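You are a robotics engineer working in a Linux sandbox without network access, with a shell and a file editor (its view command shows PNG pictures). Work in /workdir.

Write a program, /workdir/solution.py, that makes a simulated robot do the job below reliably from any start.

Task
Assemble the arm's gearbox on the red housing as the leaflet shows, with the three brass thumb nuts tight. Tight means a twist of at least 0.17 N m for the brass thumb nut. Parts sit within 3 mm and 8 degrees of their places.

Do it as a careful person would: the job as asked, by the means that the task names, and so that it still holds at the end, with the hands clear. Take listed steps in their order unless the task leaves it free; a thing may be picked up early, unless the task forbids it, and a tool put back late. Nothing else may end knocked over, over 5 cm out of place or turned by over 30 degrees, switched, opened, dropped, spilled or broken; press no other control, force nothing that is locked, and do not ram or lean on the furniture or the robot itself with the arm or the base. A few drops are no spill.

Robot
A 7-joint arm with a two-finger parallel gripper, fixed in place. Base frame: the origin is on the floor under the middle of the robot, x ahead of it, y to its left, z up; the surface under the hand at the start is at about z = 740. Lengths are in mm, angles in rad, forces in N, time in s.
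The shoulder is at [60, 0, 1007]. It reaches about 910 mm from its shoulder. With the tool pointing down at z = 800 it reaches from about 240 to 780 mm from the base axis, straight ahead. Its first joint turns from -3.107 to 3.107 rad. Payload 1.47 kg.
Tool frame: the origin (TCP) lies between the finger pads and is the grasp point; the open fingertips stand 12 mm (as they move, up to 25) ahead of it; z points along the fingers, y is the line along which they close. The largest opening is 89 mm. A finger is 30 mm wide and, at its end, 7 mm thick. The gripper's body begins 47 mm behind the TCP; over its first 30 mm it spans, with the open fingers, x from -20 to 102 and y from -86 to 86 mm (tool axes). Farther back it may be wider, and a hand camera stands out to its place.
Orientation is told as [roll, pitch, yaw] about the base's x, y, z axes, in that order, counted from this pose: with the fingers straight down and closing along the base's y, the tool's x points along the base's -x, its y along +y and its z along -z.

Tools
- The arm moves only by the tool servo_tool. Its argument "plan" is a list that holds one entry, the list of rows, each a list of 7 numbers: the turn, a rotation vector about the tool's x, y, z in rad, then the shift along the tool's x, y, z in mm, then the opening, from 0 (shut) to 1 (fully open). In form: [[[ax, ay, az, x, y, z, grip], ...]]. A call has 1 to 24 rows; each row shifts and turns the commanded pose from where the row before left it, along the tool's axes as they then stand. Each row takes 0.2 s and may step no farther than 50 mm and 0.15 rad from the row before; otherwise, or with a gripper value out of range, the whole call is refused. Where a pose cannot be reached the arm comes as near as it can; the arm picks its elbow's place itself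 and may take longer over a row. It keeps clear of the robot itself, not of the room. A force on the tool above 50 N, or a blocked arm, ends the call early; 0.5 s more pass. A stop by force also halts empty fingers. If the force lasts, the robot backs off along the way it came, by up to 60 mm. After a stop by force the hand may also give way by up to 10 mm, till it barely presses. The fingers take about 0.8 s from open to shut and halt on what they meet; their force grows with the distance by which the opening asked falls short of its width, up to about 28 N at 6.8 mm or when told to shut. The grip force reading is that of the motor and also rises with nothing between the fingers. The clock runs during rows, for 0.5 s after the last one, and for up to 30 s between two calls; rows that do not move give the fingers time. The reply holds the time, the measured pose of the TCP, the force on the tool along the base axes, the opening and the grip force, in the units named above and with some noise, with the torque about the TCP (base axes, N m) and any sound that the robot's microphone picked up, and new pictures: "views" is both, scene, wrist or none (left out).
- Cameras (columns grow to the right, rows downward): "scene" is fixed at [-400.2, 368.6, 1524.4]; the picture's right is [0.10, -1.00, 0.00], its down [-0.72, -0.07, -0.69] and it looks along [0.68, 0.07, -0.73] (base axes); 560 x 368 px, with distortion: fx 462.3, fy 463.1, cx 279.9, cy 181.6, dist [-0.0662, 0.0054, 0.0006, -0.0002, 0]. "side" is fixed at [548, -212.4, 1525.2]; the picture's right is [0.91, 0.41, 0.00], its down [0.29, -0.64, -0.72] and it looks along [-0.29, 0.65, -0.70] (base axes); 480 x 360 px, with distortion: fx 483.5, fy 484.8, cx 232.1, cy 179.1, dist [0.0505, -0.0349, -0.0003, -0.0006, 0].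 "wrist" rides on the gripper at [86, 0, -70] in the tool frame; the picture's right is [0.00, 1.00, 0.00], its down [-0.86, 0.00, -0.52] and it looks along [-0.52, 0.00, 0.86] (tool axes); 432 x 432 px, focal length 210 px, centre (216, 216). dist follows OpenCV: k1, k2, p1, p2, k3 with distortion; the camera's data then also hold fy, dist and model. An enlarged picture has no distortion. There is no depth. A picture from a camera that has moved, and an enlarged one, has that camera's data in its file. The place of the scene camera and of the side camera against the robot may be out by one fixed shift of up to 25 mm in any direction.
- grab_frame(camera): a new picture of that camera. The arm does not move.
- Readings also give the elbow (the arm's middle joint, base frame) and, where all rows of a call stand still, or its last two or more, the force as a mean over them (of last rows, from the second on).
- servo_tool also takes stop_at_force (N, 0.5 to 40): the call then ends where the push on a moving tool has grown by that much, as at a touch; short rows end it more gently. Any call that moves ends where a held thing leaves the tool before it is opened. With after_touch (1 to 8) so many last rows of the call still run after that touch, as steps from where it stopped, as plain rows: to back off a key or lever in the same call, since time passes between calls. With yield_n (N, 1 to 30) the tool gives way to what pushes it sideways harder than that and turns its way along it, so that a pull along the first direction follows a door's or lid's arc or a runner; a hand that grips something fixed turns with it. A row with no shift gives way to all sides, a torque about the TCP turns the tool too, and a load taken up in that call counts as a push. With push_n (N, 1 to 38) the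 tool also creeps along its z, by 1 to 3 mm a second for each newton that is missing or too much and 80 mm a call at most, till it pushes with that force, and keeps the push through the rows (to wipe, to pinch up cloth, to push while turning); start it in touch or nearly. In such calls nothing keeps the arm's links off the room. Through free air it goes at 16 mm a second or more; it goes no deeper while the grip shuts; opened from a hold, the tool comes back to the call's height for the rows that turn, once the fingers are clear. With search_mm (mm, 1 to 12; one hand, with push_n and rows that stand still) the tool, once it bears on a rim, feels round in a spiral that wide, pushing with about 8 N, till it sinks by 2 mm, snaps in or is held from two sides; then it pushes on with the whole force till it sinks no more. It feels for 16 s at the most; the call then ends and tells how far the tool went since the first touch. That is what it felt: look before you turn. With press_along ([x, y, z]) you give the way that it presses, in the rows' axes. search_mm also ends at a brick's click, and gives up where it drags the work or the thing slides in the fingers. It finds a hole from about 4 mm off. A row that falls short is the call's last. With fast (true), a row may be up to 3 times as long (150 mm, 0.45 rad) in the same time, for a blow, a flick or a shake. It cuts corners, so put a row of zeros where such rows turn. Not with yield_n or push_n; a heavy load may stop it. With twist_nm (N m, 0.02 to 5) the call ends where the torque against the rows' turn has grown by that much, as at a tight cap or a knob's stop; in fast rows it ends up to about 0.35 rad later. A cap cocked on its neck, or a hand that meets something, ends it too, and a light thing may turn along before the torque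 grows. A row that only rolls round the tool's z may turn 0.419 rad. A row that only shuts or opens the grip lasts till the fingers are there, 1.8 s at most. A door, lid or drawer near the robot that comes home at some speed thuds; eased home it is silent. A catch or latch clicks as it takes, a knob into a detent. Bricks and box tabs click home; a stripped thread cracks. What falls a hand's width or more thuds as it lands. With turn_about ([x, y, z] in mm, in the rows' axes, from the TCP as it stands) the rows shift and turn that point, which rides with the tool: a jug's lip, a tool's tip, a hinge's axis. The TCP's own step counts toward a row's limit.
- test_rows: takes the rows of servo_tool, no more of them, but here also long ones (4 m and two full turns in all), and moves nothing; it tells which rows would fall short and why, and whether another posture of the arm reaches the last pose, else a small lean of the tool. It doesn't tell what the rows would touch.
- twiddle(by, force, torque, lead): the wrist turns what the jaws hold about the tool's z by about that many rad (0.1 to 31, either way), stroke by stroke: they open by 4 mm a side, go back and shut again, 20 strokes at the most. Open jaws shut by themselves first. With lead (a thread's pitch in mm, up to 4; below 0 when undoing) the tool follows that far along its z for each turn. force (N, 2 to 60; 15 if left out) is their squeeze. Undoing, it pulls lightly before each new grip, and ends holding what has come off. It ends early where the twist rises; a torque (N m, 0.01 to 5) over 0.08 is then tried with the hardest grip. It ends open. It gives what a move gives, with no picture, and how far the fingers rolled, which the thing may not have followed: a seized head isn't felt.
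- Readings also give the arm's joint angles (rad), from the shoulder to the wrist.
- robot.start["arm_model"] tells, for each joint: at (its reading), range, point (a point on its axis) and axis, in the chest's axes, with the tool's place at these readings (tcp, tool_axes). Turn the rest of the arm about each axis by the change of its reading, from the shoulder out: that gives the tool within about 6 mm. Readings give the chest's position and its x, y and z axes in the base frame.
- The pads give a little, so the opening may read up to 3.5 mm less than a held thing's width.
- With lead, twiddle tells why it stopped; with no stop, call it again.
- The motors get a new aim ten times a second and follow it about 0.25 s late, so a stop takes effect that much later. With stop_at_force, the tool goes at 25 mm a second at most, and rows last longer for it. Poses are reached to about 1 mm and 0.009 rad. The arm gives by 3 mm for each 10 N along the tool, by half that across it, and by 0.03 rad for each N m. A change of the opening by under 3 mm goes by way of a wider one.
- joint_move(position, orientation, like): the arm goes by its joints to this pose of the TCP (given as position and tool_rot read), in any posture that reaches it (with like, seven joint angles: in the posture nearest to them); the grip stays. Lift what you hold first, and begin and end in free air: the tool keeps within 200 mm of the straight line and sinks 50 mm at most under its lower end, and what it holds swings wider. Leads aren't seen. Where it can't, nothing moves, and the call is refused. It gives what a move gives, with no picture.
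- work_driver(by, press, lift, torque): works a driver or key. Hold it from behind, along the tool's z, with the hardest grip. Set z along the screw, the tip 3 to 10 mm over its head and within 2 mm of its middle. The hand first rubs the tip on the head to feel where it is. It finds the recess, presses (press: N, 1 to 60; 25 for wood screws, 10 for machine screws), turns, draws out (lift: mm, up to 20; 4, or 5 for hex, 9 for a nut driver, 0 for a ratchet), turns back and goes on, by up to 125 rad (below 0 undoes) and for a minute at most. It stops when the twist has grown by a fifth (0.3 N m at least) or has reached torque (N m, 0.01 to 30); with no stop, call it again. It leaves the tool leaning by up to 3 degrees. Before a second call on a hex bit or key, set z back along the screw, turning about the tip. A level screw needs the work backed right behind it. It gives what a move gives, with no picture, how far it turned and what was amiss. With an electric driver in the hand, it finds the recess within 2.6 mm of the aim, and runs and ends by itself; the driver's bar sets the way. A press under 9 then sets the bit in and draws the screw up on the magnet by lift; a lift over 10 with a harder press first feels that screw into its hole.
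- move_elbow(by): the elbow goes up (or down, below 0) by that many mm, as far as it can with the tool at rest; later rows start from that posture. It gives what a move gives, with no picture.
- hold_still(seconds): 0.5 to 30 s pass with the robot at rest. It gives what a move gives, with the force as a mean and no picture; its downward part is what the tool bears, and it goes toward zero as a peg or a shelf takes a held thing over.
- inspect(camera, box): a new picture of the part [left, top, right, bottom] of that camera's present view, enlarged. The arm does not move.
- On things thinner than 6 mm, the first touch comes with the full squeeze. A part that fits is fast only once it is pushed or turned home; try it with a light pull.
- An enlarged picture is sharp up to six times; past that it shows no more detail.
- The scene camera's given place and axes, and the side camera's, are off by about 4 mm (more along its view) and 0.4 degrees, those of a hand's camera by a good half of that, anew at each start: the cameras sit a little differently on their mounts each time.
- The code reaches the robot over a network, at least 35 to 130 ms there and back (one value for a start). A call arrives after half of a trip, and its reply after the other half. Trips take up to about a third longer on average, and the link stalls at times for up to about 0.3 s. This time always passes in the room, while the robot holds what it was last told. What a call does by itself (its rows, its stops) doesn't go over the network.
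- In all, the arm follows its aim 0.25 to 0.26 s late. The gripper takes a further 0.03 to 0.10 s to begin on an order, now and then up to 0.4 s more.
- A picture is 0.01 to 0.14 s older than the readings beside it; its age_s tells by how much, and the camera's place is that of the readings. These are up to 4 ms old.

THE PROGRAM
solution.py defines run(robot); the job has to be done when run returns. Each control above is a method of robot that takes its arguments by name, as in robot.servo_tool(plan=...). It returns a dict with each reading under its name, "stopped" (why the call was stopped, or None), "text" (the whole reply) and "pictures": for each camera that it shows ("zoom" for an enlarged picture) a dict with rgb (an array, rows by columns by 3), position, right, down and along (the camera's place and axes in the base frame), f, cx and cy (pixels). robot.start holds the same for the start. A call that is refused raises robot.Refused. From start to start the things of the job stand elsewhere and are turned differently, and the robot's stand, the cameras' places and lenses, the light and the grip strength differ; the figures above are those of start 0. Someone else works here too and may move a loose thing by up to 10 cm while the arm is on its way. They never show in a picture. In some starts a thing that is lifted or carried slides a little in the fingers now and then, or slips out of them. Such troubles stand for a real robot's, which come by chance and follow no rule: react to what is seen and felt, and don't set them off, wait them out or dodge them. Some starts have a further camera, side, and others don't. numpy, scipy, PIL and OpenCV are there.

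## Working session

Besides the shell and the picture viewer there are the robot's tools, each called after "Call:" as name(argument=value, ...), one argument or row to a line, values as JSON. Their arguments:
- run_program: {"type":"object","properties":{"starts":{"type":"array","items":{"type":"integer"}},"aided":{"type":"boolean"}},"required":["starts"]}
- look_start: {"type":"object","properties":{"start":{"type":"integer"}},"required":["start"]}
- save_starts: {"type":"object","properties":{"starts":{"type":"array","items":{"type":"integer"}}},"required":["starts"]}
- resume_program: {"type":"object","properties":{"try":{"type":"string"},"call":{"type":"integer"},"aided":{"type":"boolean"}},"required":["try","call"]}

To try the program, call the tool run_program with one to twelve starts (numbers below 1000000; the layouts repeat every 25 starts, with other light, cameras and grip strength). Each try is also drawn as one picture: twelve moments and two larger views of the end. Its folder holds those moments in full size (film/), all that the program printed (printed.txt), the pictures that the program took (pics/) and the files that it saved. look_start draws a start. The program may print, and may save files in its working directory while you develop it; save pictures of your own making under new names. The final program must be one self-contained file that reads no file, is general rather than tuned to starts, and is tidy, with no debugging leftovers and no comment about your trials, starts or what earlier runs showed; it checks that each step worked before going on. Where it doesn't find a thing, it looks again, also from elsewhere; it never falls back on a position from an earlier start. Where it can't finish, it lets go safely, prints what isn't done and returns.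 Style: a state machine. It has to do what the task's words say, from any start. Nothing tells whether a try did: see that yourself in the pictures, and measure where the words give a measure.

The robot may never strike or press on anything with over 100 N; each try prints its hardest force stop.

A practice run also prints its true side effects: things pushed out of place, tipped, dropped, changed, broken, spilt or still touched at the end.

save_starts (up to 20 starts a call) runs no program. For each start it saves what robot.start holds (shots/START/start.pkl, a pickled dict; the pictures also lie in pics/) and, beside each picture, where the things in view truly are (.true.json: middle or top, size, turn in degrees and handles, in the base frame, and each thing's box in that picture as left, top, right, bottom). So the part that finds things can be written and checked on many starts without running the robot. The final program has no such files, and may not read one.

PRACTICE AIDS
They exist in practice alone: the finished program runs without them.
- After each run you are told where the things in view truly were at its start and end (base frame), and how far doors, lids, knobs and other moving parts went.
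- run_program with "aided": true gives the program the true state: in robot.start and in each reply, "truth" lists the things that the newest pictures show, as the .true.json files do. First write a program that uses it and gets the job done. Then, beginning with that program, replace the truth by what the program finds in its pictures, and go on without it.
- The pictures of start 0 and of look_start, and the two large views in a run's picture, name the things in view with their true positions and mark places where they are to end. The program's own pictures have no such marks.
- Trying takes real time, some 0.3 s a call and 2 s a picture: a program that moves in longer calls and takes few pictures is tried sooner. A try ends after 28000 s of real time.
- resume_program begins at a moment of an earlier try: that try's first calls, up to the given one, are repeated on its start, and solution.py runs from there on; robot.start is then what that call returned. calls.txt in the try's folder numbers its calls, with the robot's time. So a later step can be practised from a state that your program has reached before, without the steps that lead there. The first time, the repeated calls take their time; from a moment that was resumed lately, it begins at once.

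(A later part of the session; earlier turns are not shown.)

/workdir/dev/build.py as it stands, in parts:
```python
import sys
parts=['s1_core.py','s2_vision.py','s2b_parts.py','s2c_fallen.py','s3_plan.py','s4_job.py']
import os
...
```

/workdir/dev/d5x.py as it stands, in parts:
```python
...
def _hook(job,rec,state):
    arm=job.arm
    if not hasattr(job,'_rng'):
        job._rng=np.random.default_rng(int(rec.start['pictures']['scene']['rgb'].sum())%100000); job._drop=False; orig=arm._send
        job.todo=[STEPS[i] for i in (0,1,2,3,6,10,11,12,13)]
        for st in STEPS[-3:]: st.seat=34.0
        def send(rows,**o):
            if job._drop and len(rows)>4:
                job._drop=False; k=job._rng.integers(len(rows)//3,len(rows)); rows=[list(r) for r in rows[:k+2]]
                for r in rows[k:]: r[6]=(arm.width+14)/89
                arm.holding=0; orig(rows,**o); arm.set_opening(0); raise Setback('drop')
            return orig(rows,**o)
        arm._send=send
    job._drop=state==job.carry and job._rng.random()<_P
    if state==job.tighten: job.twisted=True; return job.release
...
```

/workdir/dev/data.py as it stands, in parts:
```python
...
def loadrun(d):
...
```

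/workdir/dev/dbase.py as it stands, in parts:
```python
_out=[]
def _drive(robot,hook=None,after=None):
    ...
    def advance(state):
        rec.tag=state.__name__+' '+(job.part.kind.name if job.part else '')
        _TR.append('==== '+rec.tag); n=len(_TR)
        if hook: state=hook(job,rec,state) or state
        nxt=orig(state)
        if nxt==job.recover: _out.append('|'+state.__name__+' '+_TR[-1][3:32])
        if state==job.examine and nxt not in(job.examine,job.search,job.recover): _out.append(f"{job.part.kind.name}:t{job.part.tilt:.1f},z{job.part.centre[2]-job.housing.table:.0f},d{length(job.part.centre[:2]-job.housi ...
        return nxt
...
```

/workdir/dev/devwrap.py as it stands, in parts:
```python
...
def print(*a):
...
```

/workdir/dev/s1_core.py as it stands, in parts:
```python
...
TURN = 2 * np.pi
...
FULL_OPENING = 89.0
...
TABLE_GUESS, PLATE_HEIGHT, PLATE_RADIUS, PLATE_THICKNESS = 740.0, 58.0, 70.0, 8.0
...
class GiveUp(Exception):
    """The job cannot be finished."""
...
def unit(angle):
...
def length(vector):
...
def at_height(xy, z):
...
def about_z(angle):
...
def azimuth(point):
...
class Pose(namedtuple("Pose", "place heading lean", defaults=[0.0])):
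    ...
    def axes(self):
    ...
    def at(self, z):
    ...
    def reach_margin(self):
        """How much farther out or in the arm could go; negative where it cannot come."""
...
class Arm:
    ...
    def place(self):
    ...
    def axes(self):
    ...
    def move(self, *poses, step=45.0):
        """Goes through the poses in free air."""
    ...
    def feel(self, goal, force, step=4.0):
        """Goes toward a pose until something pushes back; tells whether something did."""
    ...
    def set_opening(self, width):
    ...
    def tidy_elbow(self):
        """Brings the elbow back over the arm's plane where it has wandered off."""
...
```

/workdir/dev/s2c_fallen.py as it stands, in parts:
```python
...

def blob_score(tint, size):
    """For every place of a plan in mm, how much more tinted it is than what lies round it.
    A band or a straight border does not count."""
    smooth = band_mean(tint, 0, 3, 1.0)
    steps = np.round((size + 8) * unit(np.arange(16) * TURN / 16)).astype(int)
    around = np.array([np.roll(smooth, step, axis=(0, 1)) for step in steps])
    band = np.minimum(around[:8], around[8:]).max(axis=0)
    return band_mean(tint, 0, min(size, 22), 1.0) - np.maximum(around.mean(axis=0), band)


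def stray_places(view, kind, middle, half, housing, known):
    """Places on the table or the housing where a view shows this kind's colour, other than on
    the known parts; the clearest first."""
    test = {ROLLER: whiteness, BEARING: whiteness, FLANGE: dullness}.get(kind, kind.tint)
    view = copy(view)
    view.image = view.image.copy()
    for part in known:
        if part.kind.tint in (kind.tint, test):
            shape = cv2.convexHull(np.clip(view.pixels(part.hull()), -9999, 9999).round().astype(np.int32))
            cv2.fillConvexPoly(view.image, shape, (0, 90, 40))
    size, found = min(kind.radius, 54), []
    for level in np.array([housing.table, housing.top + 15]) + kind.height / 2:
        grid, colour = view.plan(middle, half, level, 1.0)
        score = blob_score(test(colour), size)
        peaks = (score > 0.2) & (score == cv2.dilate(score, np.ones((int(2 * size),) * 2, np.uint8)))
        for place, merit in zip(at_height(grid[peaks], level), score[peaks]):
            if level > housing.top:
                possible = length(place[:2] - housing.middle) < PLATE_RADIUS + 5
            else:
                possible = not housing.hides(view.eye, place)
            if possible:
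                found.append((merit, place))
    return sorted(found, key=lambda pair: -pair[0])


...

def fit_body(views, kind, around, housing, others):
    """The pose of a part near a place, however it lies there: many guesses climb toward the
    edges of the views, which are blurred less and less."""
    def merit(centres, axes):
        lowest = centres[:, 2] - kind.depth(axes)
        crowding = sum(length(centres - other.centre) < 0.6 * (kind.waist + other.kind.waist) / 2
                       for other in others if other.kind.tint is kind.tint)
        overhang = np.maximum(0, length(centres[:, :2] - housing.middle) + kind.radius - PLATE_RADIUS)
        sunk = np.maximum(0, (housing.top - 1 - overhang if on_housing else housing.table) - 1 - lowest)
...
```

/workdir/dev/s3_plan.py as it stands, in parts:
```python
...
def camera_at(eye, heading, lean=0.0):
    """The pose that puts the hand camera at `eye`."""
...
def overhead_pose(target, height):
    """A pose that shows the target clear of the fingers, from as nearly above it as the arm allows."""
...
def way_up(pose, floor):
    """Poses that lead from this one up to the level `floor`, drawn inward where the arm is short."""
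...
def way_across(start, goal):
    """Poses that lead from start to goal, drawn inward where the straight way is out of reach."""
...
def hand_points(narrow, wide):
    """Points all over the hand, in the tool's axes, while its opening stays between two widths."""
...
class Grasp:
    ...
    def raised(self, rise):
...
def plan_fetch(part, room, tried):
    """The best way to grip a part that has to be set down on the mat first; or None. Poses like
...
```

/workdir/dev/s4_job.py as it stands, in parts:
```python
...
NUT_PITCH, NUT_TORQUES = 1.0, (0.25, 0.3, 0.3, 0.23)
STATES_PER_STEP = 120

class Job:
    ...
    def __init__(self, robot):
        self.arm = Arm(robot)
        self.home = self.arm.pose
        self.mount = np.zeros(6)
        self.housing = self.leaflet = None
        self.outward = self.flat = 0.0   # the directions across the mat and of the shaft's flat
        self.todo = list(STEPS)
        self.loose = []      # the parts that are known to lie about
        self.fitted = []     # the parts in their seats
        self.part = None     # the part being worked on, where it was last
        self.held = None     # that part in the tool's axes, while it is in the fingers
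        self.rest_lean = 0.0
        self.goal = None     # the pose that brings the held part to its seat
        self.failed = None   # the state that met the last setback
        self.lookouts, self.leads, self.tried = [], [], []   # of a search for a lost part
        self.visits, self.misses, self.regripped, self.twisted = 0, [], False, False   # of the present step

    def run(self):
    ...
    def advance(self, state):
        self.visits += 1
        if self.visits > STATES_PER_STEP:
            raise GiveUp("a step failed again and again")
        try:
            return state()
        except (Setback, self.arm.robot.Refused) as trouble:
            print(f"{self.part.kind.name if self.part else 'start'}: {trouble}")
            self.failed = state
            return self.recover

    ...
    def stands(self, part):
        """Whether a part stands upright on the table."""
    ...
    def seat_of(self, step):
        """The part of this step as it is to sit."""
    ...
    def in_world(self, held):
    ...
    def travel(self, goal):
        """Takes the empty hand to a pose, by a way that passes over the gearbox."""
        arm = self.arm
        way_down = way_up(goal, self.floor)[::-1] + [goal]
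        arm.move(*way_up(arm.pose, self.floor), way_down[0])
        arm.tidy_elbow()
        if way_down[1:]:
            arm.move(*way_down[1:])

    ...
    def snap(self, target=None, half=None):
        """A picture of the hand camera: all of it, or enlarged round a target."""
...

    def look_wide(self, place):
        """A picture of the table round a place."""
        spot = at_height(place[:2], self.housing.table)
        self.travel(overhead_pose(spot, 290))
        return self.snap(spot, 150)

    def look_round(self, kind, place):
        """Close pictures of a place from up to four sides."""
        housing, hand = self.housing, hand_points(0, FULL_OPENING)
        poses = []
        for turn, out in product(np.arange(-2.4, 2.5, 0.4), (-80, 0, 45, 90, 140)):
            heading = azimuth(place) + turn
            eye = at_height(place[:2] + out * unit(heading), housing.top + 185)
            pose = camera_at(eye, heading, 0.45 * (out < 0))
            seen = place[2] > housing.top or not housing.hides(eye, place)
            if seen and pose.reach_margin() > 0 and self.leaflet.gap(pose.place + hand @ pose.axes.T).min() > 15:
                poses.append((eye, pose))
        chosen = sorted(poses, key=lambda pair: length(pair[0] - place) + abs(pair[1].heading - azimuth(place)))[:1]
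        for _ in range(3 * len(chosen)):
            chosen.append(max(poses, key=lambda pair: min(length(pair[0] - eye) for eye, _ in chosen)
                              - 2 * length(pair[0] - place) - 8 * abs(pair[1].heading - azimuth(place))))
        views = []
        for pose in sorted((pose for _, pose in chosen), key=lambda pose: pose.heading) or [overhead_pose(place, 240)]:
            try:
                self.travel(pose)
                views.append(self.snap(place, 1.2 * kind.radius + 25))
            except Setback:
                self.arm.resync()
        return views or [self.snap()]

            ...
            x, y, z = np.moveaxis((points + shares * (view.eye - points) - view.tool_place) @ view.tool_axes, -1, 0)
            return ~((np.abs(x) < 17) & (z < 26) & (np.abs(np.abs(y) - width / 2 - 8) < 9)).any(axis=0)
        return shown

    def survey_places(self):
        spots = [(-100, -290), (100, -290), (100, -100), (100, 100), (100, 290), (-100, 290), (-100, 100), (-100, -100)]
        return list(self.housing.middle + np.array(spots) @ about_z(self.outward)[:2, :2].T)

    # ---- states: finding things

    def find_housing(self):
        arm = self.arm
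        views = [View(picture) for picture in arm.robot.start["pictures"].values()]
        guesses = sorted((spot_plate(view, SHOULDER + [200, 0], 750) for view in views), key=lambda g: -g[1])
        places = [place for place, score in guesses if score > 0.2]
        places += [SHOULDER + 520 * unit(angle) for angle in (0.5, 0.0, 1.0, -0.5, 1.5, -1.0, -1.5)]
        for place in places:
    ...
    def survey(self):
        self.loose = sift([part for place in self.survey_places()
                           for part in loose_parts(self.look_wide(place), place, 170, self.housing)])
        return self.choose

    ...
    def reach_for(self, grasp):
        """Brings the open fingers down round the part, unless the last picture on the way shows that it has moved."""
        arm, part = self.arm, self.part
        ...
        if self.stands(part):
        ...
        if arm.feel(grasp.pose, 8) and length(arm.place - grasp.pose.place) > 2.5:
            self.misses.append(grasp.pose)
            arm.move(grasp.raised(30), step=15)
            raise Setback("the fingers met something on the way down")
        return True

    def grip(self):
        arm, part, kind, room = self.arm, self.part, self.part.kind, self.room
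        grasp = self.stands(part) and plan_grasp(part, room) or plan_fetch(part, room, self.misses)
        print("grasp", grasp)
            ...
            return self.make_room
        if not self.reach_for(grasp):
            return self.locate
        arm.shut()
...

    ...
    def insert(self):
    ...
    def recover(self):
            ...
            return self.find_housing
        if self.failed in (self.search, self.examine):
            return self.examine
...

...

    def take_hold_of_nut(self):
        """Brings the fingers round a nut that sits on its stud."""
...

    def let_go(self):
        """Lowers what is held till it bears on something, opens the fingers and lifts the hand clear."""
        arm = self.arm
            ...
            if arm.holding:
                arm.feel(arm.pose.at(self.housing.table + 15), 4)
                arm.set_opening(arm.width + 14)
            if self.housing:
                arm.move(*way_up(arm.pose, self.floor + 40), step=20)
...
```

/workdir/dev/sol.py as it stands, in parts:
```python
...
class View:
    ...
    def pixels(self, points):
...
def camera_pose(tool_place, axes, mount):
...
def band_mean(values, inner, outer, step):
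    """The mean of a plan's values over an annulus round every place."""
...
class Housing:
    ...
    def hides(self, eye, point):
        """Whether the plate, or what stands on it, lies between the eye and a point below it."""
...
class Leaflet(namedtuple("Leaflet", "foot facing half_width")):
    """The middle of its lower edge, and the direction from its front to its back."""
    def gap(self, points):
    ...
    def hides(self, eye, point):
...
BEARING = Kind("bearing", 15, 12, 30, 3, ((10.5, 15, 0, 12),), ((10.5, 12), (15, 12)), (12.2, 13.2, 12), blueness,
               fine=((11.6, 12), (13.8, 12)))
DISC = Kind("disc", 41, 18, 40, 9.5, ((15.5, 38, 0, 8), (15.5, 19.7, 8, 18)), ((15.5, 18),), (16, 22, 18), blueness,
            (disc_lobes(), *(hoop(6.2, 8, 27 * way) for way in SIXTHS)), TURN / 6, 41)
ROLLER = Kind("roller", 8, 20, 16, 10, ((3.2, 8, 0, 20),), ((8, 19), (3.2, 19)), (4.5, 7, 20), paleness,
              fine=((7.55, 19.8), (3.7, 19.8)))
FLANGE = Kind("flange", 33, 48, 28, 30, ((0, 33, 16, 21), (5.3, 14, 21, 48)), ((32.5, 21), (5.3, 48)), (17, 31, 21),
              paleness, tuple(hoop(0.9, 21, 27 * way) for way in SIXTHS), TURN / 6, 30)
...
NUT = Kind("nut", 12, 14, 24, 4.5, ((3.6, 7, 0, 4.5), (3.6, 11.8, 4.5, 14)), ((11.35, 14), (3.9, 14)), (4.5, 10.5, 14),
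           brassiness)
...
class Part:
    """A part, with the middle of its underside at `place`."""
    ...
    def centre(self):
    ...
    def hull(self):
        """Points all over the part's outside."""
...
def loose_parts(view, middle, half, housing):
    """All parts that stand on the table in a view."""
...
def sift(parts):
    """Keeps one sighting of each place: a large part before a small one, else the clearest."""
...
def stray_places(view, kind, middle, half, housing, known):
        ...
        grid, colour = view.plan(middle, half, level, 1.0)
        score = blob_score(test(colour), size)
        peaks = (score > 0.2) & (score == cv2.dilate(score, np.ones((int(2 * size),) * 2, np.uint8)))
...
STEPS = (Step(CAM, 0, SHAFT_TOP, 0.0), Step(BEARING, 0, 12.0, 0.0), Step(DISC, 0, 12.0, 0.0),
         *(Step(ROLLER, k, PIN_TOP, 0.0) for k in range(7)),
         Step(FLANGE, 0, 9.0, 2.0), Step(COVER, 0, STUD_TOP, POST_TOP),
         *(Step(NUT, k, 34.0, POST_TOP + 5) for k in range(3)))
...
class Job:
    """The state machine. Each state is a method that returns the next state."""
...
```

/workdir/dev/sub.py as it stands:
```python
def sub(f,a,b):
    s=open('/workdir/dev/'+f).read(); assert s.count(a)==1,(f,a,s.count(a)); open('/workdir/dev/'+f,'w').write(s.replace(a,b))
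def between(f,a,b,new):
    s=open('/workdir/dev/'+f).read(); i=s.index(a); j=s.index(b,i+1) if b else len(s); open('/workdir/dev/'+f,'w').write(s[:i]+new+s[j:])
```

View /tmp/a.png

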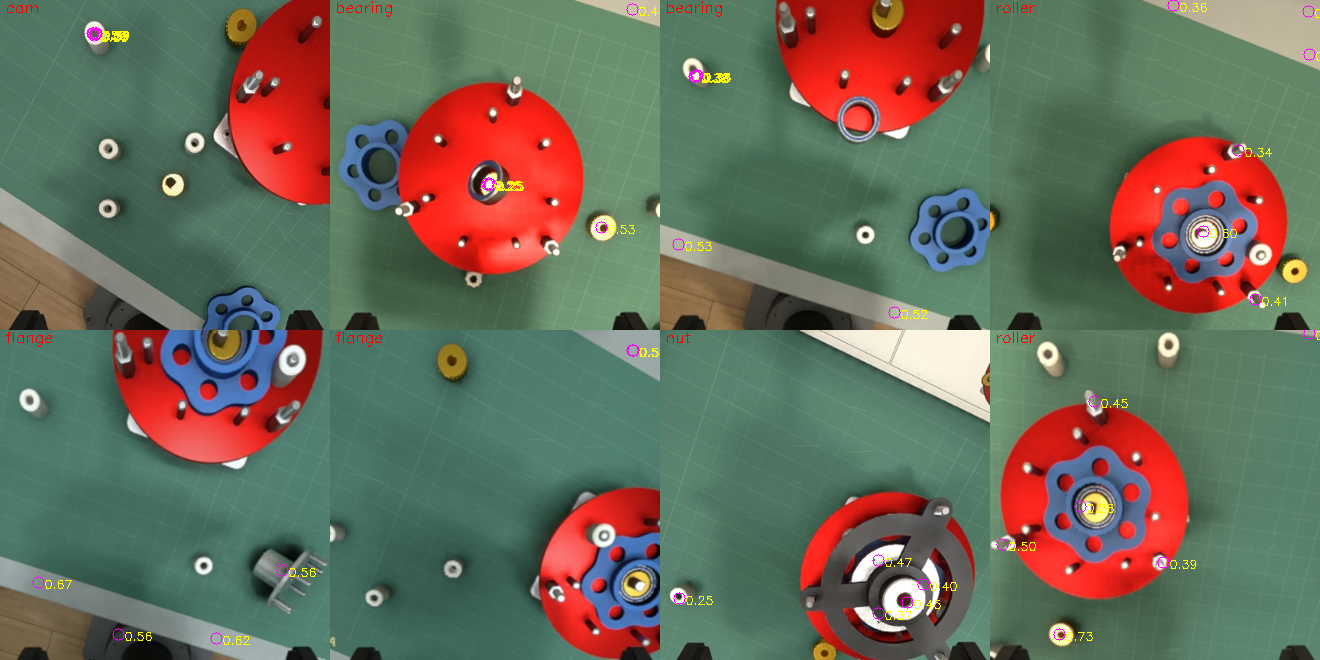

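```bash
cd /workdir/dev; cat > e5.py <<'E'
from sub import *
between('s2c_fallen.py','def blob_score','    size, found =','''def blob_score(tint, size):
    """For every place of a plan in mm, how much more tinted it is than what lies round it.
    A band or a straight border does not count."""
    smooth = band_mean(np.nan_to_num(tint, nan=1.0), 0, 3, 1.0)
    steps = np.round((size + 8) * unit(np.arange(16) * TURN / 16)).astype(int)
    around = np.array([np.roll(smooth, step, axis=(0, 1)) for step in steps])
    band = np.minimum(around[:8], around[8:]).max(axis=0)
    score = band_mean(tint, 0, min(size, 22), 1.0) - np.maximum(around.mean(axis=0), band)
    return cv2.GaussianBlur(score, (0, 0), 2.0)


def stray_places(view, kind, middle, half, housing, known):
    """Places on the table or the housing where a view shows this kind's colour, other than on
    the known parts; the clearest first."""
    test = {ROLLER: whiteness, BEARING: dullness, FLANGE: dullness}.get(kind, kind.tint)
    view = copy(view)
    view.image = view.image.copy()
    for part in known:
        if part.kind.radius < 30 or part.kind.tint in (kind.tint, test):
            shape = cv2.convexHull(np.clip(view.pixels(part.hull()), -9999, 9999).round().astype(np.int32))
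            cv2.fillConvexPoly(view.image, shape, (0, 90, 40))
''')
sub('s2c_fallen.py','''                possible = length(place[:2] - housing.middle) < PLATE_RADIUS + 5
''','''                possible = (length(place[:2] - housing.middle) < PLATE_RADIUS + 5
                            and (kind is not ROLLER or length(place[:2] - housing.studs).min() > 7))
''')
J='s4_job.py'
sub(J,'STATES_PER_STEP = 120','STATES_PER_STEP = 80')
sub(J,'''        self.failed = None   # the state that met the last setback
        self.lookouts, self.leads, self.tried = [], [], []   # of a search for a lost part
        self.visits, self.misses, self.regripped, self.twisted = 0, [], False, False   # of the present step
''','''        self.lookouts, self.leads, self.examined, self.doubts = [], [], [], []   # of a search for a lost part
        self.begin_step()

    def begin_step(self):
        self.visits = 0
        self.failures = []   # the states that met a setback
        self.grasps = []     # the poses in which the hand went for a part
        self.regripped = self.twisted = False
''')
sub(J,'''        self.visits += 1
''','''        self.visits += state not in (self.search, self.examine)
''')
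sub(J,'self.failed = state','self.failures.append(state)')
between(J,'        arm.move(*way_up(arm.pose, self.floor), way_down[0])','        arm.tidy_elbow()','''        way = way_up(arm.pose, self.floor)
        arm.move(*way, *way_across([arm.pose, *way][-1], way_down[0]))
''')
between(J,'    def look_wide(','    def look_round','''    def overhead_lookout(self, place):
        """A place on the table, and the pose from which to look for things round it."""
        spot = at_height(place[:2], self.housing.table)
        return spot, overhead_pose(spot, 290)

    def survey_lookouts(self):
        spots = [(-100, -290), (100, -290), (100, -100), (100, 100), (100, 290), (-100, 290), (-100, 100), (-100, -100)]
        places = self.housing.middle + np.array(spots) @ about_z(self.outward)[:2, :2].T
        return [self.overhead_lookout(place) for place in places]

    def slanting_lookouts(self):
        """Lookouts all round the housing that also show the table under the red plate."""
        housing, lookouts = self.housing, []
        for heading in azimuth(housing.middle) + np.array([-2.6, -1.55, -0.5, 0.5, 1.55, 2.6]):
            poses = [camera_at(at_height(housing.middle + out * unit(heading), housing.table + 225), heading)
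                     for out in (210, 180, 150, 120)]
            spot = at_height(housing.middle + 100 * unit(heading), housing.table)
            lookouts += [(spot, pose) for pose in poses if self.is_free(pose)][:1]
        return lookouts

    def is_free(self, pose):
        """Whether the open hand can come to a pose above the gearbox."""
        hand = pose.place + hand_points(0, FULL_OPENING) @ pose.axes.T
        return pose.reach_margin() > 0 and self.leaflet.gap(hand).min() > 15

    def look_wide(self, spot, pose):
        self.travel(pose)
        return self.snap(spot, 150)

''')
sub(J,'''        housing, hand = self.housing, hand_points(0, FULL_OPENING)
        poses = []
''','''        housing, poses = self.housing, []
''')
sub(J,'''            seen = place[2] > housing.top or not housing.hides(eye, place)
            if seen and pose.reach_margin() > 0 and self.leaflet.gap(pose.place + hand @ pose.axes.T).min() > 15:
''','''            if (place[2] > housing.top or not housing.hides(eye, place)) and self.is_free(pose):
''')
between(J,'    def survey_places','    # ---- states: finding things','')
sub(J,'''        self.loose = sift([part for place in self.survey_places()
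                           for part in loose_parts(self.look_wide(place), place, 170, self.housing)])''','''        self.loose = sift([part for spot, pose in self.survey_lookouts()
                           for part in loose_parts(self.look_wide(spot, pose), spot, 170, self.housing)])''')
sub(J,'''            self.misses.append(grasp.pose)
            arm.move(grasp.raised(30), step=15)
''','''            arm.move(grasp.raised(30), step=15)
''')
sub(J,'''            self.misses.append(grasp.pose)
''','')
sub(J,'plan_fetch(part, room, self.misses)','plan_fetch(part, room, self.grasps)')
sub(J,'''        if not self.reach_for(grasp):
''','''        self.grasps.append(grasp.pose)
        if not self.reach_for(grasp):
''')
sub(J,'''        self.visits, self.misses, self.regripped, self.twisted = 0, [], False, False
''','''        self.begin_step()
''')
between(J,'        if self.failed in (self.search','    def take_hold_of_nut','''        if self.failures[-1] in (self.search, self.examine):
            return self.examine
        if arm.grip == 0:
            self.part = self.in_world(self.held)
        if arm.grip == 0 and arm.width > 5:
            arm.holding = arm.width
            return self.put_down if self.failures[-2:] == [self.set_down] * 2 else self.set_down
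        return self.begin_search

    def put_down(self):
        """Lowers the held part where it is, till it bears on something, and lets go."""
        arm = self.arm
        arm.feel(arm.pose.at(self.housing.table + 15), 4)
        arm.set_opening(arm.width + 14)
        return self.begin_search

    def begin_search(self):
        """Lists where to look: where the part was last, round the housing, and then everywhere."""
        arm, last = self.arm, self.part.centre[:2]
        self.loose = [part for part in self.loose if part is not self.part]
        missing = self.missing(self.part.kind)
        lookouts = self.survey_lookouts() * missing
        lookouts += self.slanting_lookouts() * bool(missing or length(last - self.housing.middle) < 160)
        self.lookouts = [self.overhead_lookout(last)] + sorted(lookouts, key=lambda pair: length(pair[0][:2] - last))
        self.examined, self.doubts = [], []
        if arm.pose.place[2] < self.floor - 2:
            arm.move(*way_up(arm.pose, self.floor))
        arm.set_opening(FULL_OPENING)
        return self.search

    def search(self):
        """Takes the next picture, and notes the places in it where the part may be."""
        kind, housing, known = self.part.kind, self.housing, self.others
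        if not self.lookouts:
            return self.weigh_doubts if self.missing(kind) else self.choose
        spot, pose = self.lookouts.pop(0)
        view = self.look_wide(spot, pose)
        new = [part for part in sift(loose_parts(view, spot, 170, housing))
               if all(length(part.place - other.place) > 6 for other in known)]
        self.loose += [part for part in new if part.kind is not kind and part.quality > 0.55
                       and any(step.kind is part.kind for step in self.todo)]
        strays = [pair for pair in stray_places(view, kind, spot, 170, housing, self.others)
                  if not self.leaflet.hides(view.eye, pair[1])]
        print("search", spot, [(p.kind.name, p.place, round(p.quality, 2)) for p in new], [(round(float(m), 2), p) for m, p in strays[:4]])
        self.leads = [part.centre for part in new if part.kind is kind] + [p for m, p in strays[:3] if m > 0.25]
        if length(spot[:2] - housing.middle) < PLATE_RADIUS + 10 and self.part.place[2] > housing.top - 5:
            self.leads.append(at_height(spot[:2], housing.top + 15 + kind.height / 2))
        return self.examine

    def examine(self):
        """Looks closely at the next lead, and sees how the part lies if it is there."""
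        kind = self.part.kind
        self.leads = [lead for lead in self.leads if all(length(lead - old) > 12 for old in self.examined)]
        if not self.leads:
            return self.search
        lead = self.leads.pop(0)
        self.examined.append(lead)
        part = fit_body(self.look_round(kind, lead), kind, lead, self.housing, self.others)
        print("examine", lead, part.centre, np.array(part.axis), round(part.quality, 2))
        if part.quality < sure_fit(kind):
            self.doubts.append(part)
            return self.examine
        self.part = part
        return self.take_up

    def weigh_doubts(self):
        """With no clear sighting anywhere, turns to the best of the doubtful ones."""
        kind = self.part.kind
        for part in sorted(self.doubts, key=lambda part: -part.quality):
            attempts = sum(length(pose.place - part.centre) < kind.radius + 35 for pose in self.grasps)
            if part.quality > 0.65 * sure_fit(kind) and attempts < 3 and plan_fetch(part, self.room, self.grasps):
                self.part = part
                return self.take_up
        raise GiveUp(f"the {kind.name} was not found")

    def take_up(self):
        """Goes on with a part that has been found again, which may have fallen into a seat."""
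        part, kind = self.part, self.part.kind
        for step in self.todo:
            if step.kind is kind is self.step.kind and part.tilt < 0.12:
                off = part.place - self.seat_of(step).place
                if length(off[:2]) < 2.5 and off[2] < (9 if kind is NUT else 2):
                    self.todo.insert(0, self.todo.pop(self.todo.index(step)))
                    loose_nut = kind is NUT and not (self.twisted and off[2] < 2)
                    return self.take_hold_of_nut if loose_nut else self.check_turn
        if self.stands(part):
            self.part = Part(kind, at_height(part.centre[:2], self.housing.table), 0.0, 1.0)
        self.loose.append(self.part)
        return self.locate if self.stands(part) else self.grip

''')
sub(J,'''                arm.feel(arm.pose.at(self.housing.table + 15), 4)
                arm.set_opening(arm.width + 14)
            if self.housing''','''                self.put_down()
            if self.housing''')
sub(J,'"""Lowers what is held till it bears on something, opens the fingers and lifts the hand clear."""','"""Puts down what is held and lifts the hand clear."""')
sub('s2c_fallen.py','def fit_body(','''def sure_fit(kind):
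    """The quality from which a fit is beyond doubt. The disc's lobes are left out of its fit."""
    return 0.65 if kind is DISC else 1.25


def fit_body(''')
sub('dbase.py','if state==job.examine and nxt not in(job.examine,job.search,job.recover):','if state==job.weigh_doubts: _out.append("DOUBT")\n        if state==job.take_up:')
E
python3 e5.py; python3 build.py; OMP_NUM_THREADS=1 python3 an11.py | cut -c1-500
```

```text
cam views 13 false>.2,.3,.4 [12, 7, 0] 0.86 | 0.65,0.62 | 0.85 | 0.73
bearing views 28 false>.2,.3,.4 [43, 26, 19] - 82[337 482 812] | 0.53,0.50
disc views 33 false>.2,.3,.4 [15, 13, 10] 0.84,-,0.77,0.57' | 0.63,0.59,0.64 | 0.78
roller views 62 false>.2,.3,.4 [60, 44, 27] 0.68 | 0.67 | 0.66',0.67,-,0.32' | 0.68 | 0.49' | 0.88 | 0.84 | 0.80 | 0.61 | 0.83 | 0.67 | -,0.56 | 0.68 | 0.68 | 0.71' | 0.83 | 0.88 | 0.69 | 0.86 | 0.76',- | 0.75 | 0.90 | 0.88 | 0.83 | -,-,-,- 82[304 535 748] | 0.90
flange views 29 false>.2,.3,.4 [45, 38, 3] -,0.39,0.54 | 0.58
cover views 3 false>.2,.3,.4 [5, 5, 4] - 77[432 450 757]
nut views 30 false>.2,.3,.4 [55, 38, 10] 0.71 | 0.74 | 0.63 | 0.88 | 0.63 | 0.92 | 0.63
```

```bash
cd /workdir/dev; cat > e6.py <<'E'
from sub import *
F='s2c_fallen.py'
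sub(F,'def blob_score(tint, size):','def blob_score(tint, core, size):')
sub(F,'band_mean(tint, 0, min(size, 22), 1.0)','band_mean(tint, 0, core, 1.0)')
sub(F,'blob_score(test(colour), size)','blob_score(test(colour), 22 if kind is FLANGE else size, size)')
sub('d5x.py','(0,1,2,3,6,10,11,12,13)]','(0,1,2,3,5,7,10,11,12)]\n        job.missing=lambda kind: sum(p.kind is kind for p in job.loose+job.fitted)<sum(s.kind is kind for s in STEPS)')
sub('d5x.py','job._rng.random()<_P','job._rng.random()<(0.6 if job.step.kind in(ROLLER,FLANGE) else 0.4) and len(job.failures)<3')
E
python3 e6.py; cat dbase.py d5x.py > d5.py; python3 build.py d5.py; python3 -m pyflakes sol.py 2>&1 | head; cat > /tmp/t.py <<'E'
import sys; sys.path.insert(0,'/workdir/dev')
from data import *
class R: pass
for run in ('017_start77','017_start78','017_start79','017_start82','016_start58','016_start60'):
    log,x,h,T=loadrun('/workdir/runs/'+run); r=R(); r.start=log[0]['state']; j=Job(r); j.housing=h; j.leaflet=Leaflet(*x['leaflet']); j.outward=x['outward']
    print([(round(length(camera_pose(p.place,p.axes,np.zeros(6))[0][:2]-h.middle)),round(p.reach_margin())) for s,p in j.slanting_lookouts()], len(j.survey_lookouts()))
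E
python3 /tmp/t.py
```

```text
python3.13: No module named pyflakes
[(210, 228), (210, 115), (180, 48), (210, 21), (210, 115), (210, 228)] 8
[(210, 242), (210, 129), (210, 36), (210, 36), (210, 129), (210, 242)] 8
[(210, 220), (210, 159), (210, 67), (210, 67), (210, 159), (210, 220)] 8
[(210, 242), (210, 129), (210, 36), (210, 36), (210, 129), (210, 242)] 8
[(210, 137), (210, 244), (210, 156), (210, 156), (210, 244), (210, 137)] 8
[(210, 149), (210, 231), (180, 169), (210, 142), (210, 231), (210, 149)] 8
```

Call:
run_program(
  starts=[84,85,86,100,101,102,103,104],
  aided=true,
)

```text
start 84: the program ran to its end; ended at 36 s after 21 calls; force stops 0; side effects: none; picture: runs/018_start84/film.png
truly, at the start (base frame, mm): brass cam middle [297.0, 501.0, 746.0], turned -157.0 degrees; ball bearing middle [231.0, 690.0, 746.0], turned 157.0 degrees; lobed disc middle [468.0, 292.0, 749.0], turned 146.0 degrees; roller middle [142.0, 479.0, 750.0], turned -123.0 degrees; roller middle [233.0, 535.0, 750.0], turned -150.0 degrees; roller middle [485.0, 603.0, 750.0], turned -158.0 degrees; roller middle [398.0, 341.0, 750.0], turned -46.0 degrees; roller middle [324.0, 423.0, 750.0], turned -179.0 degrees; roller middle [88.0, 561.0, 750.0], turned -170.0 degrees; roller middle [344.0, 325.0, 750.0], turned -12.0 degrees; output flange middle [508.0, 167.0, 764.0], turned 41.0 degrees; spoked cover middle [547.0, 427.0, 748.0], turned -110.0 degrees; brass thumb nut middle [395.0, 652.0, 747.0], turned -72.0 degrees; brass thumb nut middle [313.0, 788.0, 747.0], turned -98.0 degrees; brass thumb nut middle [415.0, 596.0, 747.0], turned 80.0 degrees
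truly, at the end (base frame, mm): brass cam middle [297.0, 501.0, 746.0], turned -157.0 degrees; ball bearing middle [231.0, 690.0, 746.0], turned 157.0 degrees; lobed disc middle [468.0, 292.0, 749.0], turned 146.0 degrees; roller middle [142.0, 479.0, 750.0], turned -123.0 degrees; roller middle [233.0, 535.0, 750.0], turned -150.0 degrees; roller middle [485.0, 603.0, 750.0], turned -158.0 degrees; roller middle [398.0, 341.0, 750.0], turned -46.0 degrees; roller middle [324.0, 423.0, 750.0], turned -179.0 degrees; roller middle [88.0, 561.0, 750.0], turned -170.0 degrees; roller middle [344.0, 325.0, 750.0], turned -12.0 degrees; output flange middle [508.0, 167.0, 764.0], turned 41.0 degrees; spoked cover middle [547.0, 427.0, 748.0], turned -110.0 degrees; brass thumb nut middle [395.0, 652.0, 747.0], turned -72.0 degrees; brass thumb nut middle [313.0, 788.0, 747.0], turned -98.0 degrees; brass thumb nut middle [415.0, 596.0, 747.0], turned 80.0 degrees; teal mailer left inner wall middle [619.0, 143.0, 741.0], turned to -0.0 degrees (shut 90.0, open 0.0)
truly, parts that move: teal mailer left inner wall turns from 90 (shut) to 0 (open) degrees: -0 at the start, -0 to -0 on the way, -0 at the end
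FAIL survey  ine 687, in spot_parts
    score *= band_mean(kind.tint(colour), inner, outer, step) * (np.abs(grid - middle).max(axis=-1) < half)
                                                                        ~~~~~^~~~~~~~
ValueError: operands could not be broadcast together with shapes (401,401,2) (3,)

start 85: the program ran to its end; ended at 36 s after 22 calls; force stops 0; side effects: none; picture: runs/018_start85/film.png
truly, at the start (base frame, mm): brass cam middle [265.0, 201.0, 746.0], turned -57.0 degrees; ball bearing middle [584.0, 136.0, 746.0], turned 57.0 degrees; lobed disc middle [405.0, 240.0, 749.0], turned -168.0 degrees; roller middle [525.0, 306.0, 750.0], turned 59.0 degrees; roller middle [319.0, 287.0, 750.0], turned 122.0 degrees; roller middle [577.0, 376.0, 750.0], turned -7.0 degrees; roller middle [448.0, 484.0, 750.0], turned 106.0 degrees; roller middle [595.0, 329.0, 750.0], turned -145.0 degrees; roller middle [463.0, 322.0, 750.0], turned -77.0 degrees; roller middle [348.0, 108.0, 750.0], turned -35.0 degrees; output flange middle [420.0, -30.0, 764.0], turned 3.0 degrees; spoked cover middle [543.0, -176.0, 748.0], turned 35.0 degrees; brass thumb nut middle [365.0, 422.0, 747.0], turned -138.0 degrees; brass thumb nut middle [291.0, 371.0, 747.0], turned -77.0 degrees; brass thumb nut middle [340.0, 348.0, 747.0], turned 35.0 degrees
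truly, at the end (base frame, mm): brass cam middle [265.0, 201.0, 746.0], turned -57.0 degrees; ball bearing middle [584.0, 136.0, 746.0], turned 57.0 degrees; lobed disc middle [405.0, 240.0, 749.0], turned -168.0 degrees; roller middle [525.0, 306.0, 750.0], turned 59.0 degrees; roller middle [319.0, 287.0, 750.0], turned 122.0 degrees; roller middle [577.0, 376.0, 750.0], turned -7.0 degrees; roller middle [448.0, 484.0, 750.0], turned 106.0 degrees; roller middle [595.0, 329.0, 750.0], turned -145.0 degrees; roller middle [463.0, 322.0, 750.0], turned -77.0 degrees; roller middle [348.0, 108.0, 750.0], turned -35.0 degrees; output flange middle [420.0, -30.0, 764.0], turned 3.0 degrees; spoked cover middle [543.0, -176.0, 748.0], turned 35.0 degrees; brass thumb nut middle [365.0, 422.0, 747.0], turned -138.0 degrees; brass thumb nut middle [291.0, 371.0, 747.0], turned -77.0 degrees; brass thumb nut middle [340.0, 348.0, 747.0], turned 35.0 degrees; teal mailer left inner wall middle [389.0, -236.0, 741.0], turned to -0.0 degrees (shut 90.0, open 0.0)
truly, parts that move: teal mailer left inner wall turns from 90 (shut) to 0 (open) degrees: -0 at the start, -0 to -0 on the way, -0 at the end
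FAIL survey  ine 687, in spot_parts
    score *= band_mean(kind.tint(colour), inner, outer, step) * (np.abs(grid - middle).max(axis=-1) < half)
                                                                        ~~~~~^~~~~~~~
ValueError: operands could not be broadcast together with shapes (401,401,2) (3,)

start 86: the program ran to its end; ended at 37 s after 22 calls; force stops 0; side effects: none; picture: runs/018_start86/film.png
truly, at the start (base frame, mm): brass cam middle [496.0, 190.0, 746.0], turned 97.0 degrees; ball bearing middle [542.0, 107.0, 746.0], turned -87.0 degrees; lobed disc middle [309.0, -79.0, 749.0], turned -77.0 degrees; roller middle [464.0, 135.0, 750.0], turned 100.0 degrees; roller middle [321.0, 147.0, 750.0], turned 30.0 degrees; roller middle [539.0, 151.0, 750.0], turned -69.0 degrees; roller middle [368.0, 128.0, 750.0], turned -44.0 degrees; roller middle [307.0, 235.0, 750.0], turned -146.0 degrees; roller middle [230.0, 255.0, 750.0], turned 13.0 degrees; roller middle [488.0, 272.0, 750.0], turned 78.0 degrees; output flange middle [289.0, -269.0, 764.0], turned -30.0 degrees; spoked cover middle [473.0, -126.0, 748.0], turned -110.0 degrees; brass thumb nut middle [450.0, 181.0, 747.0], turned -41.0 degrees; brass thumb nut middle [351.0, 18.0, 747.0], turned -46.0 degrees; brass thumb nut middle [574.0, 248.0, 747.0], turned -54.0 degrees; teal mailer left inner wall middle [339.0, -336.0, 741.0], turned to -0.0 degrees (shut 90.0, open 0.0)
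truly, at the end (base frame, mm): brass cam middle [496.0, 190.0, 746.0], turned 97.0 degrees; ball bearing middle [542.0, 107.0, 746.0], turned -87.0 degrees; lobed disc middle [309.0, -79.0, 749.0], turned -77.0 degrees; roller middle [464.0, 135.0, 750.0], turned 100.0 degrees; roller middle [321.0, 147.0, 750.0], turned 30.0 degrees; roller middle [539.0, 151.0, 750.0], turned -69.0 degrees; roller middle [368.0, 128.0, 750.0], turned -44.0 degrees; roller middle [307.0, 235.0, 750.0], turned -146.0 degrees; roller middle [230.0, 255.0, 750.0], turned 13.0 degrees; roller middle [488.0, 272.0, 750.0], turned 78.0 degrees; output flange middle [289.0, -269.0, 764.0], turned -30.0 degrees; spoked cover middle [473.0, -126.0, 748.0], turned -110.0 degrees; brass thumb nut middle [450.0, 181.0, 747.0], turned -41.0 degrees; brass thumb nut middle [351.0, 18.0, 747.0], turned -46.0 degrees; brass thumb nut middle [574.0, 248.0, 747.0], turned -54.0 degrees; teal mailer left inner wall middle [339.0, -336.0, 741.0], turned to -0.0 degrees (shut 90.0, open 0.0)
truly, parts that move: teal mailer left inner wall turns from 90 (shut) to 0 (open) degrees: -0 at the start, -0 to -0 on the way, -0 at the end
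FAIL survey  ine 687, in spot_parts
    score *= band_mean(kind.tint(colour), inner, outer, step) * (np.abs(grid - middle).max(axis=-1) < half)
                                                                        ~~~~~^~~~~~~~
ValueError: operands could not be broadcast together with shapes (401,401,2) (3,)

start 100: the program ran to its end; ended at 35 s after 21 calls; force stops 0; side effects: none; picture: runs/018_start100/film.png
truly, at the start (base frame, mm): brass cam middle [407.0, 456.0, 746.0], turned 179.0 degrees; ball bearing middle [218.0, 809.0, 746.0], turned -153.0 degrees; lobed disc middle [201.0, 387.0, 749.0], turned -58.0 degrees; roller middle [285.0, 325.0, 750.0], turned 87.0 degrees; roller middle [110.0, 562.0, 750.0], turned -140.0 degrees; roller middle [2.0, 534.0, 750.0], turned 69.0 degrees; roller middle [107.0, 491.0, 750.0], turned 129.0 degrees; roller middle [96.0, 388.0, 750.0], turned 36.0 degrees; roller middle [196.0, 662.0, 750.0], turned -154.0 degrees; roller middle [26.0, 596.0, 750.0], turned -93.0 degrees; output flange middle [337.0, 199.0, 764.0], turned -99.0 degrees; spoked cover middle [561.0, 309.0, 748.0], turned 66.0 degrees; brass thumb nut middle [287.0, 572.0, 747.0], turned 126.0 degrees; brass thumb nut middle [128.0, 652.0, 747.0], turned -21.0 degrees; brass thumb nut middle [188.0, 595.0, 747.0], turned 5.0 degrees; folded club t-shirt middle [-194.0, 743.0, 771.0], turned -44.0 degrees
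truly, at the end (base frame, mm): brass cam middle [407.0, 456.0, 746.0], turned 179.0 degrees; ball bearing middle [218.0, 809.0, 746.0], turned -153.0 degrees; lobed disc middle [201.0, 387.0, 749.0], turned -58.0 degrees; roller middle [285.0, 325.0, 750.0], turned 87.0 degrees; roller middle [110.0, 562.0, 750.0], turned -140.0 degrees; roller middle [2.0, 534.0, 750.0], turned 69.0 degrees; roller middle [107.0, 491.0, 750.0], turned 129.0 degrees; roller middle [96.0, 388.0, 750.0], turned 36.0 degrees; roller middle [196.0, 662.0, 750.0], turned -154.0 degrees; roller middle [26.0, 596.0, 750.0], turned -93.0 degrees; output flange middle [337.0, 199.0, 764.0], turned -99.0 degrees; spoked cover middle [561.0, 309.0, 748.0], turned 66.0 degrees; brass thumb nut middle [287.0, 572.0, 747.0], turned 126.0 degrees; brass thumb nut middle [128.0, 652.0, 747.0], turned -21.0 degrees; brass thumb nut middle [188.0, 595.0, 747.0], turned 5.0 degrees; teal mailer left inner wall middle [477.0, 143.0, 741.0], turned to -0.0 degrees (shut 90.0, open 0.0)
truly, parts that move: teal mailer left inner wall turns from 90 (shut) to 0 (open) degrees: -0 at the start, -0 to -0 on the way, -0 at the end
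FAIL survey  ine 687, in spot_parts
    score *= band_mean(kind.tint(colour), inner, outer, step) * (np.abs(grid - middle).max(axis=-1) < half)
                                                                        ~~~~~^~~~~~~~
ValueError: operands could not be broadcast together with shapes (401,401,2) (3,)

start 101: the program ran to its end; ended at 37 s after 22 calls; force stops 0; side effects: none; picture: runs/018_start101/film.png
truly, at the start (base frame, mm): brass cam middle [527.0, 94.0, 746.0], turned -106.0 degrees; ball bearing middle [503.0, 168.0, 746.0], turned -97.0 degrees; lobed disc middle [534.0, -128.0, 749.0], turned 85.0 degrees; roller middle [480.0, 216.0, 750.0], turned 68.0 degrees; roller middle [685.0, 28.0, 750.0], turned 34.0 degrees; roller middle [402.0, -41.0, 750.0], turned 155.0 degrees; roller middle [652.0, 66.0, 750.0], turned 161.0 degrees; roller middle [630.0, 255.0, 750.0], turned 97.0 degrees; roller middle [510.0, 55.0, 750.0], turned -101.0 degrees; roller middle [710.0, 90.0, 750.0], turned -151.0 degrees; output flange middle [434.0, -233.0, 764.0], turned 166.0 degrees; spoked cover middle [683.0, -171.0, 748.0], turned -176.0 degrees; brass thumb nut middle [496.0, -10.0, 747.0], turned 11.0 degrees; brass thumb nut middle [571.0, 275.0, 747.0], turned 18.0 degrees; brass thumb nut middle [604.0, 209.0, 747.0], turned 76.0 degrees; teal mailer left inner wall middle [489.0, -386.0, 741.0], turned to -0.0 degrees (shut 90.0, open 0.0)
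truly, at the end (base frame, mm): brass cam middle [527.0, 94.0, 746.0], turned -106.0 degrees; ball bearing middle [503.0, 168.0, 746.0], turned -97.0 degrees; lobed disc middle [534.0, -128.0, 749.0], turned 85.0 degrees; roller middle [480.0, 216.0, 750.0], turned 68.0 degrees; roller middle [685.0, 28.0, 750.0], turned 34.0 degrees; roller middle [402.0, -41.0, 750.0], turned 155.0 degrees; roller middle [652.0, 66.0, 750.0], turned 161.0 degrees; roller middle [630.0, 255.0, 750.0], turned 97.0 degrees; roller middle [510.0, 55.0, 750.0], turned -101.0 degrees; roller middle [710.0, 90.0, 750.0], turned -151.0 degrees; output flange middle [434.0, -233.0, 764.0], turned 166.0 degrees; spoked cover middle [683.0, -171.0, 748.0], turned -176.0 degrees; brass thumb nut middle [496.0, -10.0, 747.0], turned 11.0 degrees; brass thumb nut middle [571.0, 275.0, 747.0], turned 18.0 degrees; brass thumb nut middle [604.0, 209.0, 747.0], turned 76.0 degrees; teal mailer left inner wall middle [489.0, -386.0, 741.0], turned to -0.0 degrees (shut 90.0, open 0.0)
truly, parts that move: teal mailer left inner wall turns from 90 (shut) to 0 (open) degrees: -0 at the start, -0 to -0 on the way, -0 at the end
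FAIL survey  ine 687, in spot_parts
    score *= band_mean(kind.tint(colour), inner, outer, step) * (np.abs(grid - middle).max(axis=-1) < half)
                                                                        ~~~~~^~~~~~~~
ValueError: operands could not be broadcast together with shapes (401,401,2) (3,)

start 102: the program ran to its end; ended at 35 s after 21 calls; force stops 0; side effects: none; picture: runs/018_start102/film.png
truly, at the start (base frame, mm): brass cam middle [180.0, 380.0, 746.0], turned 99.0 degrees; ball bearing middle [40.0, 539.0, 746.0], turned 149.0 degrees; lobed disc middle [312.0, 364.0, 749.0], turned 123.0 degrees; roller middle [103.0, 643.0, 750.0], turned -66.0 degrees; roller middle [258.0, 420.0, 750.0], turned 139.0 degrees; roller middle [119.0, 561.0, 750.0], turned -103.0 degrees; roller middle [218.0, 681.0, 750.0], turned 42.0 degrees; roller middle [89.0, 745.0, 750.0], turned 74.0 degrees; roller middle [-34.0, 625.0, 750.0], turned -73.0 degrees; roller middle [136.0, 494.0, 750.0], turned -150.0 degrees; output flange middle [364.0, 203.0, 764.0], turned 110.0 degrees; spoked cover middle [517.0, 413.0, 748.0], turned 132.0 degrees; brass thumb nut middle [227.0, 455.0, 747.0], turned -165.0 degrees; brass thumb nut middle [450.0, 491.0, 747.0], turned -15.0 degrees; brass thumb nut middle [181.0, 770.0, 747.0], turned 105.0 degrees; teal mailer left inner wall middle [513.0, 179.0, 741.0], turned to -0.0 degrees (shut 90.0, open 0.0)
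truly, at the end (base frame, mm): brass cam middle [180.0, 380.0, 746.0], turned 99.0 degrees; ball bearing middle [40.0, 539.0, 746.0], turned 149.0 degrees; lobed disc middle [312.0, 364.0, 749.0], turned 123.0 degrees; roller middle [103.0, 643.0, 750.0], turned -66.0 degrees; roller middle [258.0, 420.0, 750.0], turned 139.0 degrees; roller middle [119.0, 561.0, 750.0], turned -103.0 degrees; roller middle [218.0, 681.0, 750.0], turned 42.0 degrees; roller middle [89.0, 745.0, 750.0], turned 74.0 degrees; roller middle [-34.0, 625.0, 750.0], turned -73.0 degrees; roller middle [136.0, 494.0, 750.0], turned -150.0 degrees; output flange middle [364.0, 203.0, 764.0], turned 110.0 degrees; spoked cover middle [517.0, 413.0, 748.0], turned 132.0 degrees; brass thumb nut middle [227.0, 455.0, 747.0], turned -165.0 degrees; brass thumb nut middle [450.0, 491.0, 747.0], turned -15.0 degrees; brass thumb nut middle [181.0, 770.0, 747.0], turned 105.0 degrees; teal mailer left inner wall middle [513.0, 179.0, 741.0], turned to -0.0 degrees (shut 90.0, open 0.0)
truly, parts that move: teal mailer left inner wall turns from 90 (shut) to 0 (open) degrees: -0 at the start, -0 to -0 on the way, -0 at the end
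FAIL survey  ine 687, in spot_parts
    score *= band_mean(kind.tint(colour), inner, outer, step) * (np.abs(grid - middle).max(axis=-1) < half)
                                                                        ~~~~~^~~~~~~~
ValueError: operands could not be broadcast together with shapes (401,401,2) (3,)

start 103: the program ran to its end; ended at 35 s after 21 calls; force stops 0; side effects: none; picture: runs/018_start103/film.png
truly, at the start (base frame, mm): brass cam middle [140.0, 685.0, 746.0], turned 9.0 degrees; ball bearing middle [194.0, 344.0, 746.0], turned 117.0 degrees; lobed disc middle [347.0, 307.0, 749.0], turned -42.0 degrees; roller middle [271.0, 343.0, 750.0], turned -166.0 degrees; roller middle [257.0, 623.0, 750.0], turned -145.0 degrees; roller middle [202.0, 529.0, 750.0], turned 151.0 degrees; roller middle [425.0, 431.0, 750.0], turned 115.0 degrees; roller middle [107.0, 597.0, 750.0], turned -107.0 degrees; roller middle [369.0, 689.0, 750.0], turned -1.0 degrees; roller middle [122.0, 528.0, 750.0], turned 29.0 degrees; output flange middle [452.0, 141.0, 764.0], turned -134.0 degrees; spoked cover middle [519.0, 353.0, 748.0], turned 143.0 degrees; brass thumb nut middle [262.0, 686.0, 747.0], turned 117.0 degrees; brass thumb nut middle [23.0, 626.0, 747.0], turned 40.0 degrees; brass thumb nut middle [173.0, 786.0, 747.0], turned -46.0 degrees; teal mailer left inner wall middle [548.0, 143.0, 741.0], turned to -0.0 degrees (shut 90.0, open 0.0)
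truly, at the end (base frame, mm): brass cam middle [140.0, 685.0, 746.0], turned 9.0 degrees; ball bearing middle [194.0, 344.0, 746.0], turned 117.0 degrees; lobed disc middle [347.0, 307.0, 749.0], turned -42.0 degrees; roller middle [271.0, 343.0, 750.0], turned -166.0 degrees; roller middle [257.0, 623.0, 750.0], turned -145.0 degrees; roller middle [202.0, 529.0, 750.0], turned 151.0 degrees; roller middle [425.0, 431.0, 750.0], turned 115.0 degrees; roller middle [107.0, 597.0, 750.0], turned -107.0 degrees; roller middle [369.0, 689.0, 750.0], turned -1.0 degrees; roller middle [122.0, 528.0, 750.0], turned 29.0 degrees; output flange middle [452.0, 141.0, 764.0], turned -134.0 degrees; spoked cover middle [519.0, 353.0, 748.0], turned 143.0 degrees; brass thumb nut middle [262.0, 686.0, 747.0], turned 117.0 degrees; brass thumb nut middle [23.0, 626.0, 747.0], turned 40.0 degrees; brass thumb nut middle [173.0, 786.0, 747.0], turned -46.0 degrees; teal mailer left inner wall middle [548.0, 143.0, 741.0], turned to -0.0 degrees (shut 90.0, open 0.0)
truly, parts that move: teal mailer left inner wall turns from 90 (shut) to 0 (open) degrees: -0 at the start, -0 to -0 on the way, -0 at the end
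FAIL survey  ine 687, in spot_parts
    score *= band_mean(kind.tint(colour), inner, outer, step) * (np.abs(grid - middle).max(axis=-1) < half)
                                                                        ~~~~~^~~~~~~~
ValueError: operands could not be broadcast together with shapes (401,401,2) (3,)

start 104: the program ran to its end; ended at 35 s after 21 calls; force stops 0; side effects: none; picture: runs/018_start104/film.png
truly, at the start (base frame, mm): brass cam middle [145.0, 445.0, 746.0], turned -61.0 degrees; ball bearing middle [318.0, 389.0, 746.0], turned 8.0 degrees; lobed disc middle [194.0, 297.0, 749.0], turned 100.0 degrees; roller middle [348.0, 330.0, 750.0], turned 19.0 degrees; roller middle [111.0, 569.0, 750.0], turned -145.0 degrees; roller middle [102.0, 484.0, 750.0], turned 145.0 degrees; roller middle [283.0, 615.0, 750.0], turned -93.0 degrees; roller middle [175.0, 476.0, 750.0], turned -142.0 degrees; roller middle [229.0, 757.0, 750.0], turned -173.0 degrees; roller middle [90.0, 436.0, 750.0], turned -152.0 degrees; output flange middle [468.0, 269.0, 764.0], turned 140.0 degrees; spoked cover middle [434.0, 453.0, 748.0], turned -94.0 degrees; brass thumb nut middle [91.0, 655.0, 747.0], turned 37.0 degrees; brass thumb nut middle [226.0, 556.0, 747.0], turned 137.0 degrees; brass thumb nut middle [319.0, 553.0, 747.0], turned -65.0 degrees; leaflet middle [466.0, 739.0, 873.0], turned -39.0 degrees
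truly, at the end (base frame, mm): brass cam middle [145.0, 445.0, 746.0], turned -61.0 degrees; ball bearing middle [318.0, 389.0, 746.0], turned 8.0 degrees; lobed disc middle [194.0, 297.0, 749.0], turned 100.0 degrees; roller middle [348.0, 330.0, 750.0], turned 19.0 degrees; roller middle [111.0, 569.0, 750.0], turned -145.0 degrees; roller middle [102.0, 484.0, 750.0], turned 145.0 degrees; roller middle [283.0, 615.0, 750.0], turned -93.0 degrees; roller middle [175.0, 476.0, 750.0], turned -142.0 degrees; roller middle [229.0, 757.0, 750.0], turned -173.0 degrees; roller middle [90.0, 436.0, 750.0], turned -152.0 degrees; output flange middle [468.0, 269.0, 764.0], turned 140.0 degrees; spoked cover middle [434.0, 453.0, 748.0], turned -94.0 degrees; brass thumb nut middle [91.0, 655.0, 747.0], turned 37.0 degrees; brass thumb nut middle [226.0, 556.0, 747.0], turned 137.0 degrees; brass thumb nut middle [319.0, 553.0, 747.0], turned -65.0 degrees; teal mailer left inner wall middle [477.0, 143.0, 741.0], turned to -0.0 degrees (shut 90.0, open 0.0)
truly, parts that move: teal mailer left inner wall turns from 90 (shut) to 0 (open) degrees: -0 at the start, -0 to -0 on the way, -0 at the end
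FAIL survey  ine 687, in spot_parts
    score *= band_mean(kind.tint(colour), inner, outer, step) * (np.abs(grid - middle).max(axis=-1) < half)
                                                                        ~~~~~^~~~~~~~
ValueError: operands could not be broadcast together with shapes (401,401,2) (3,)
```

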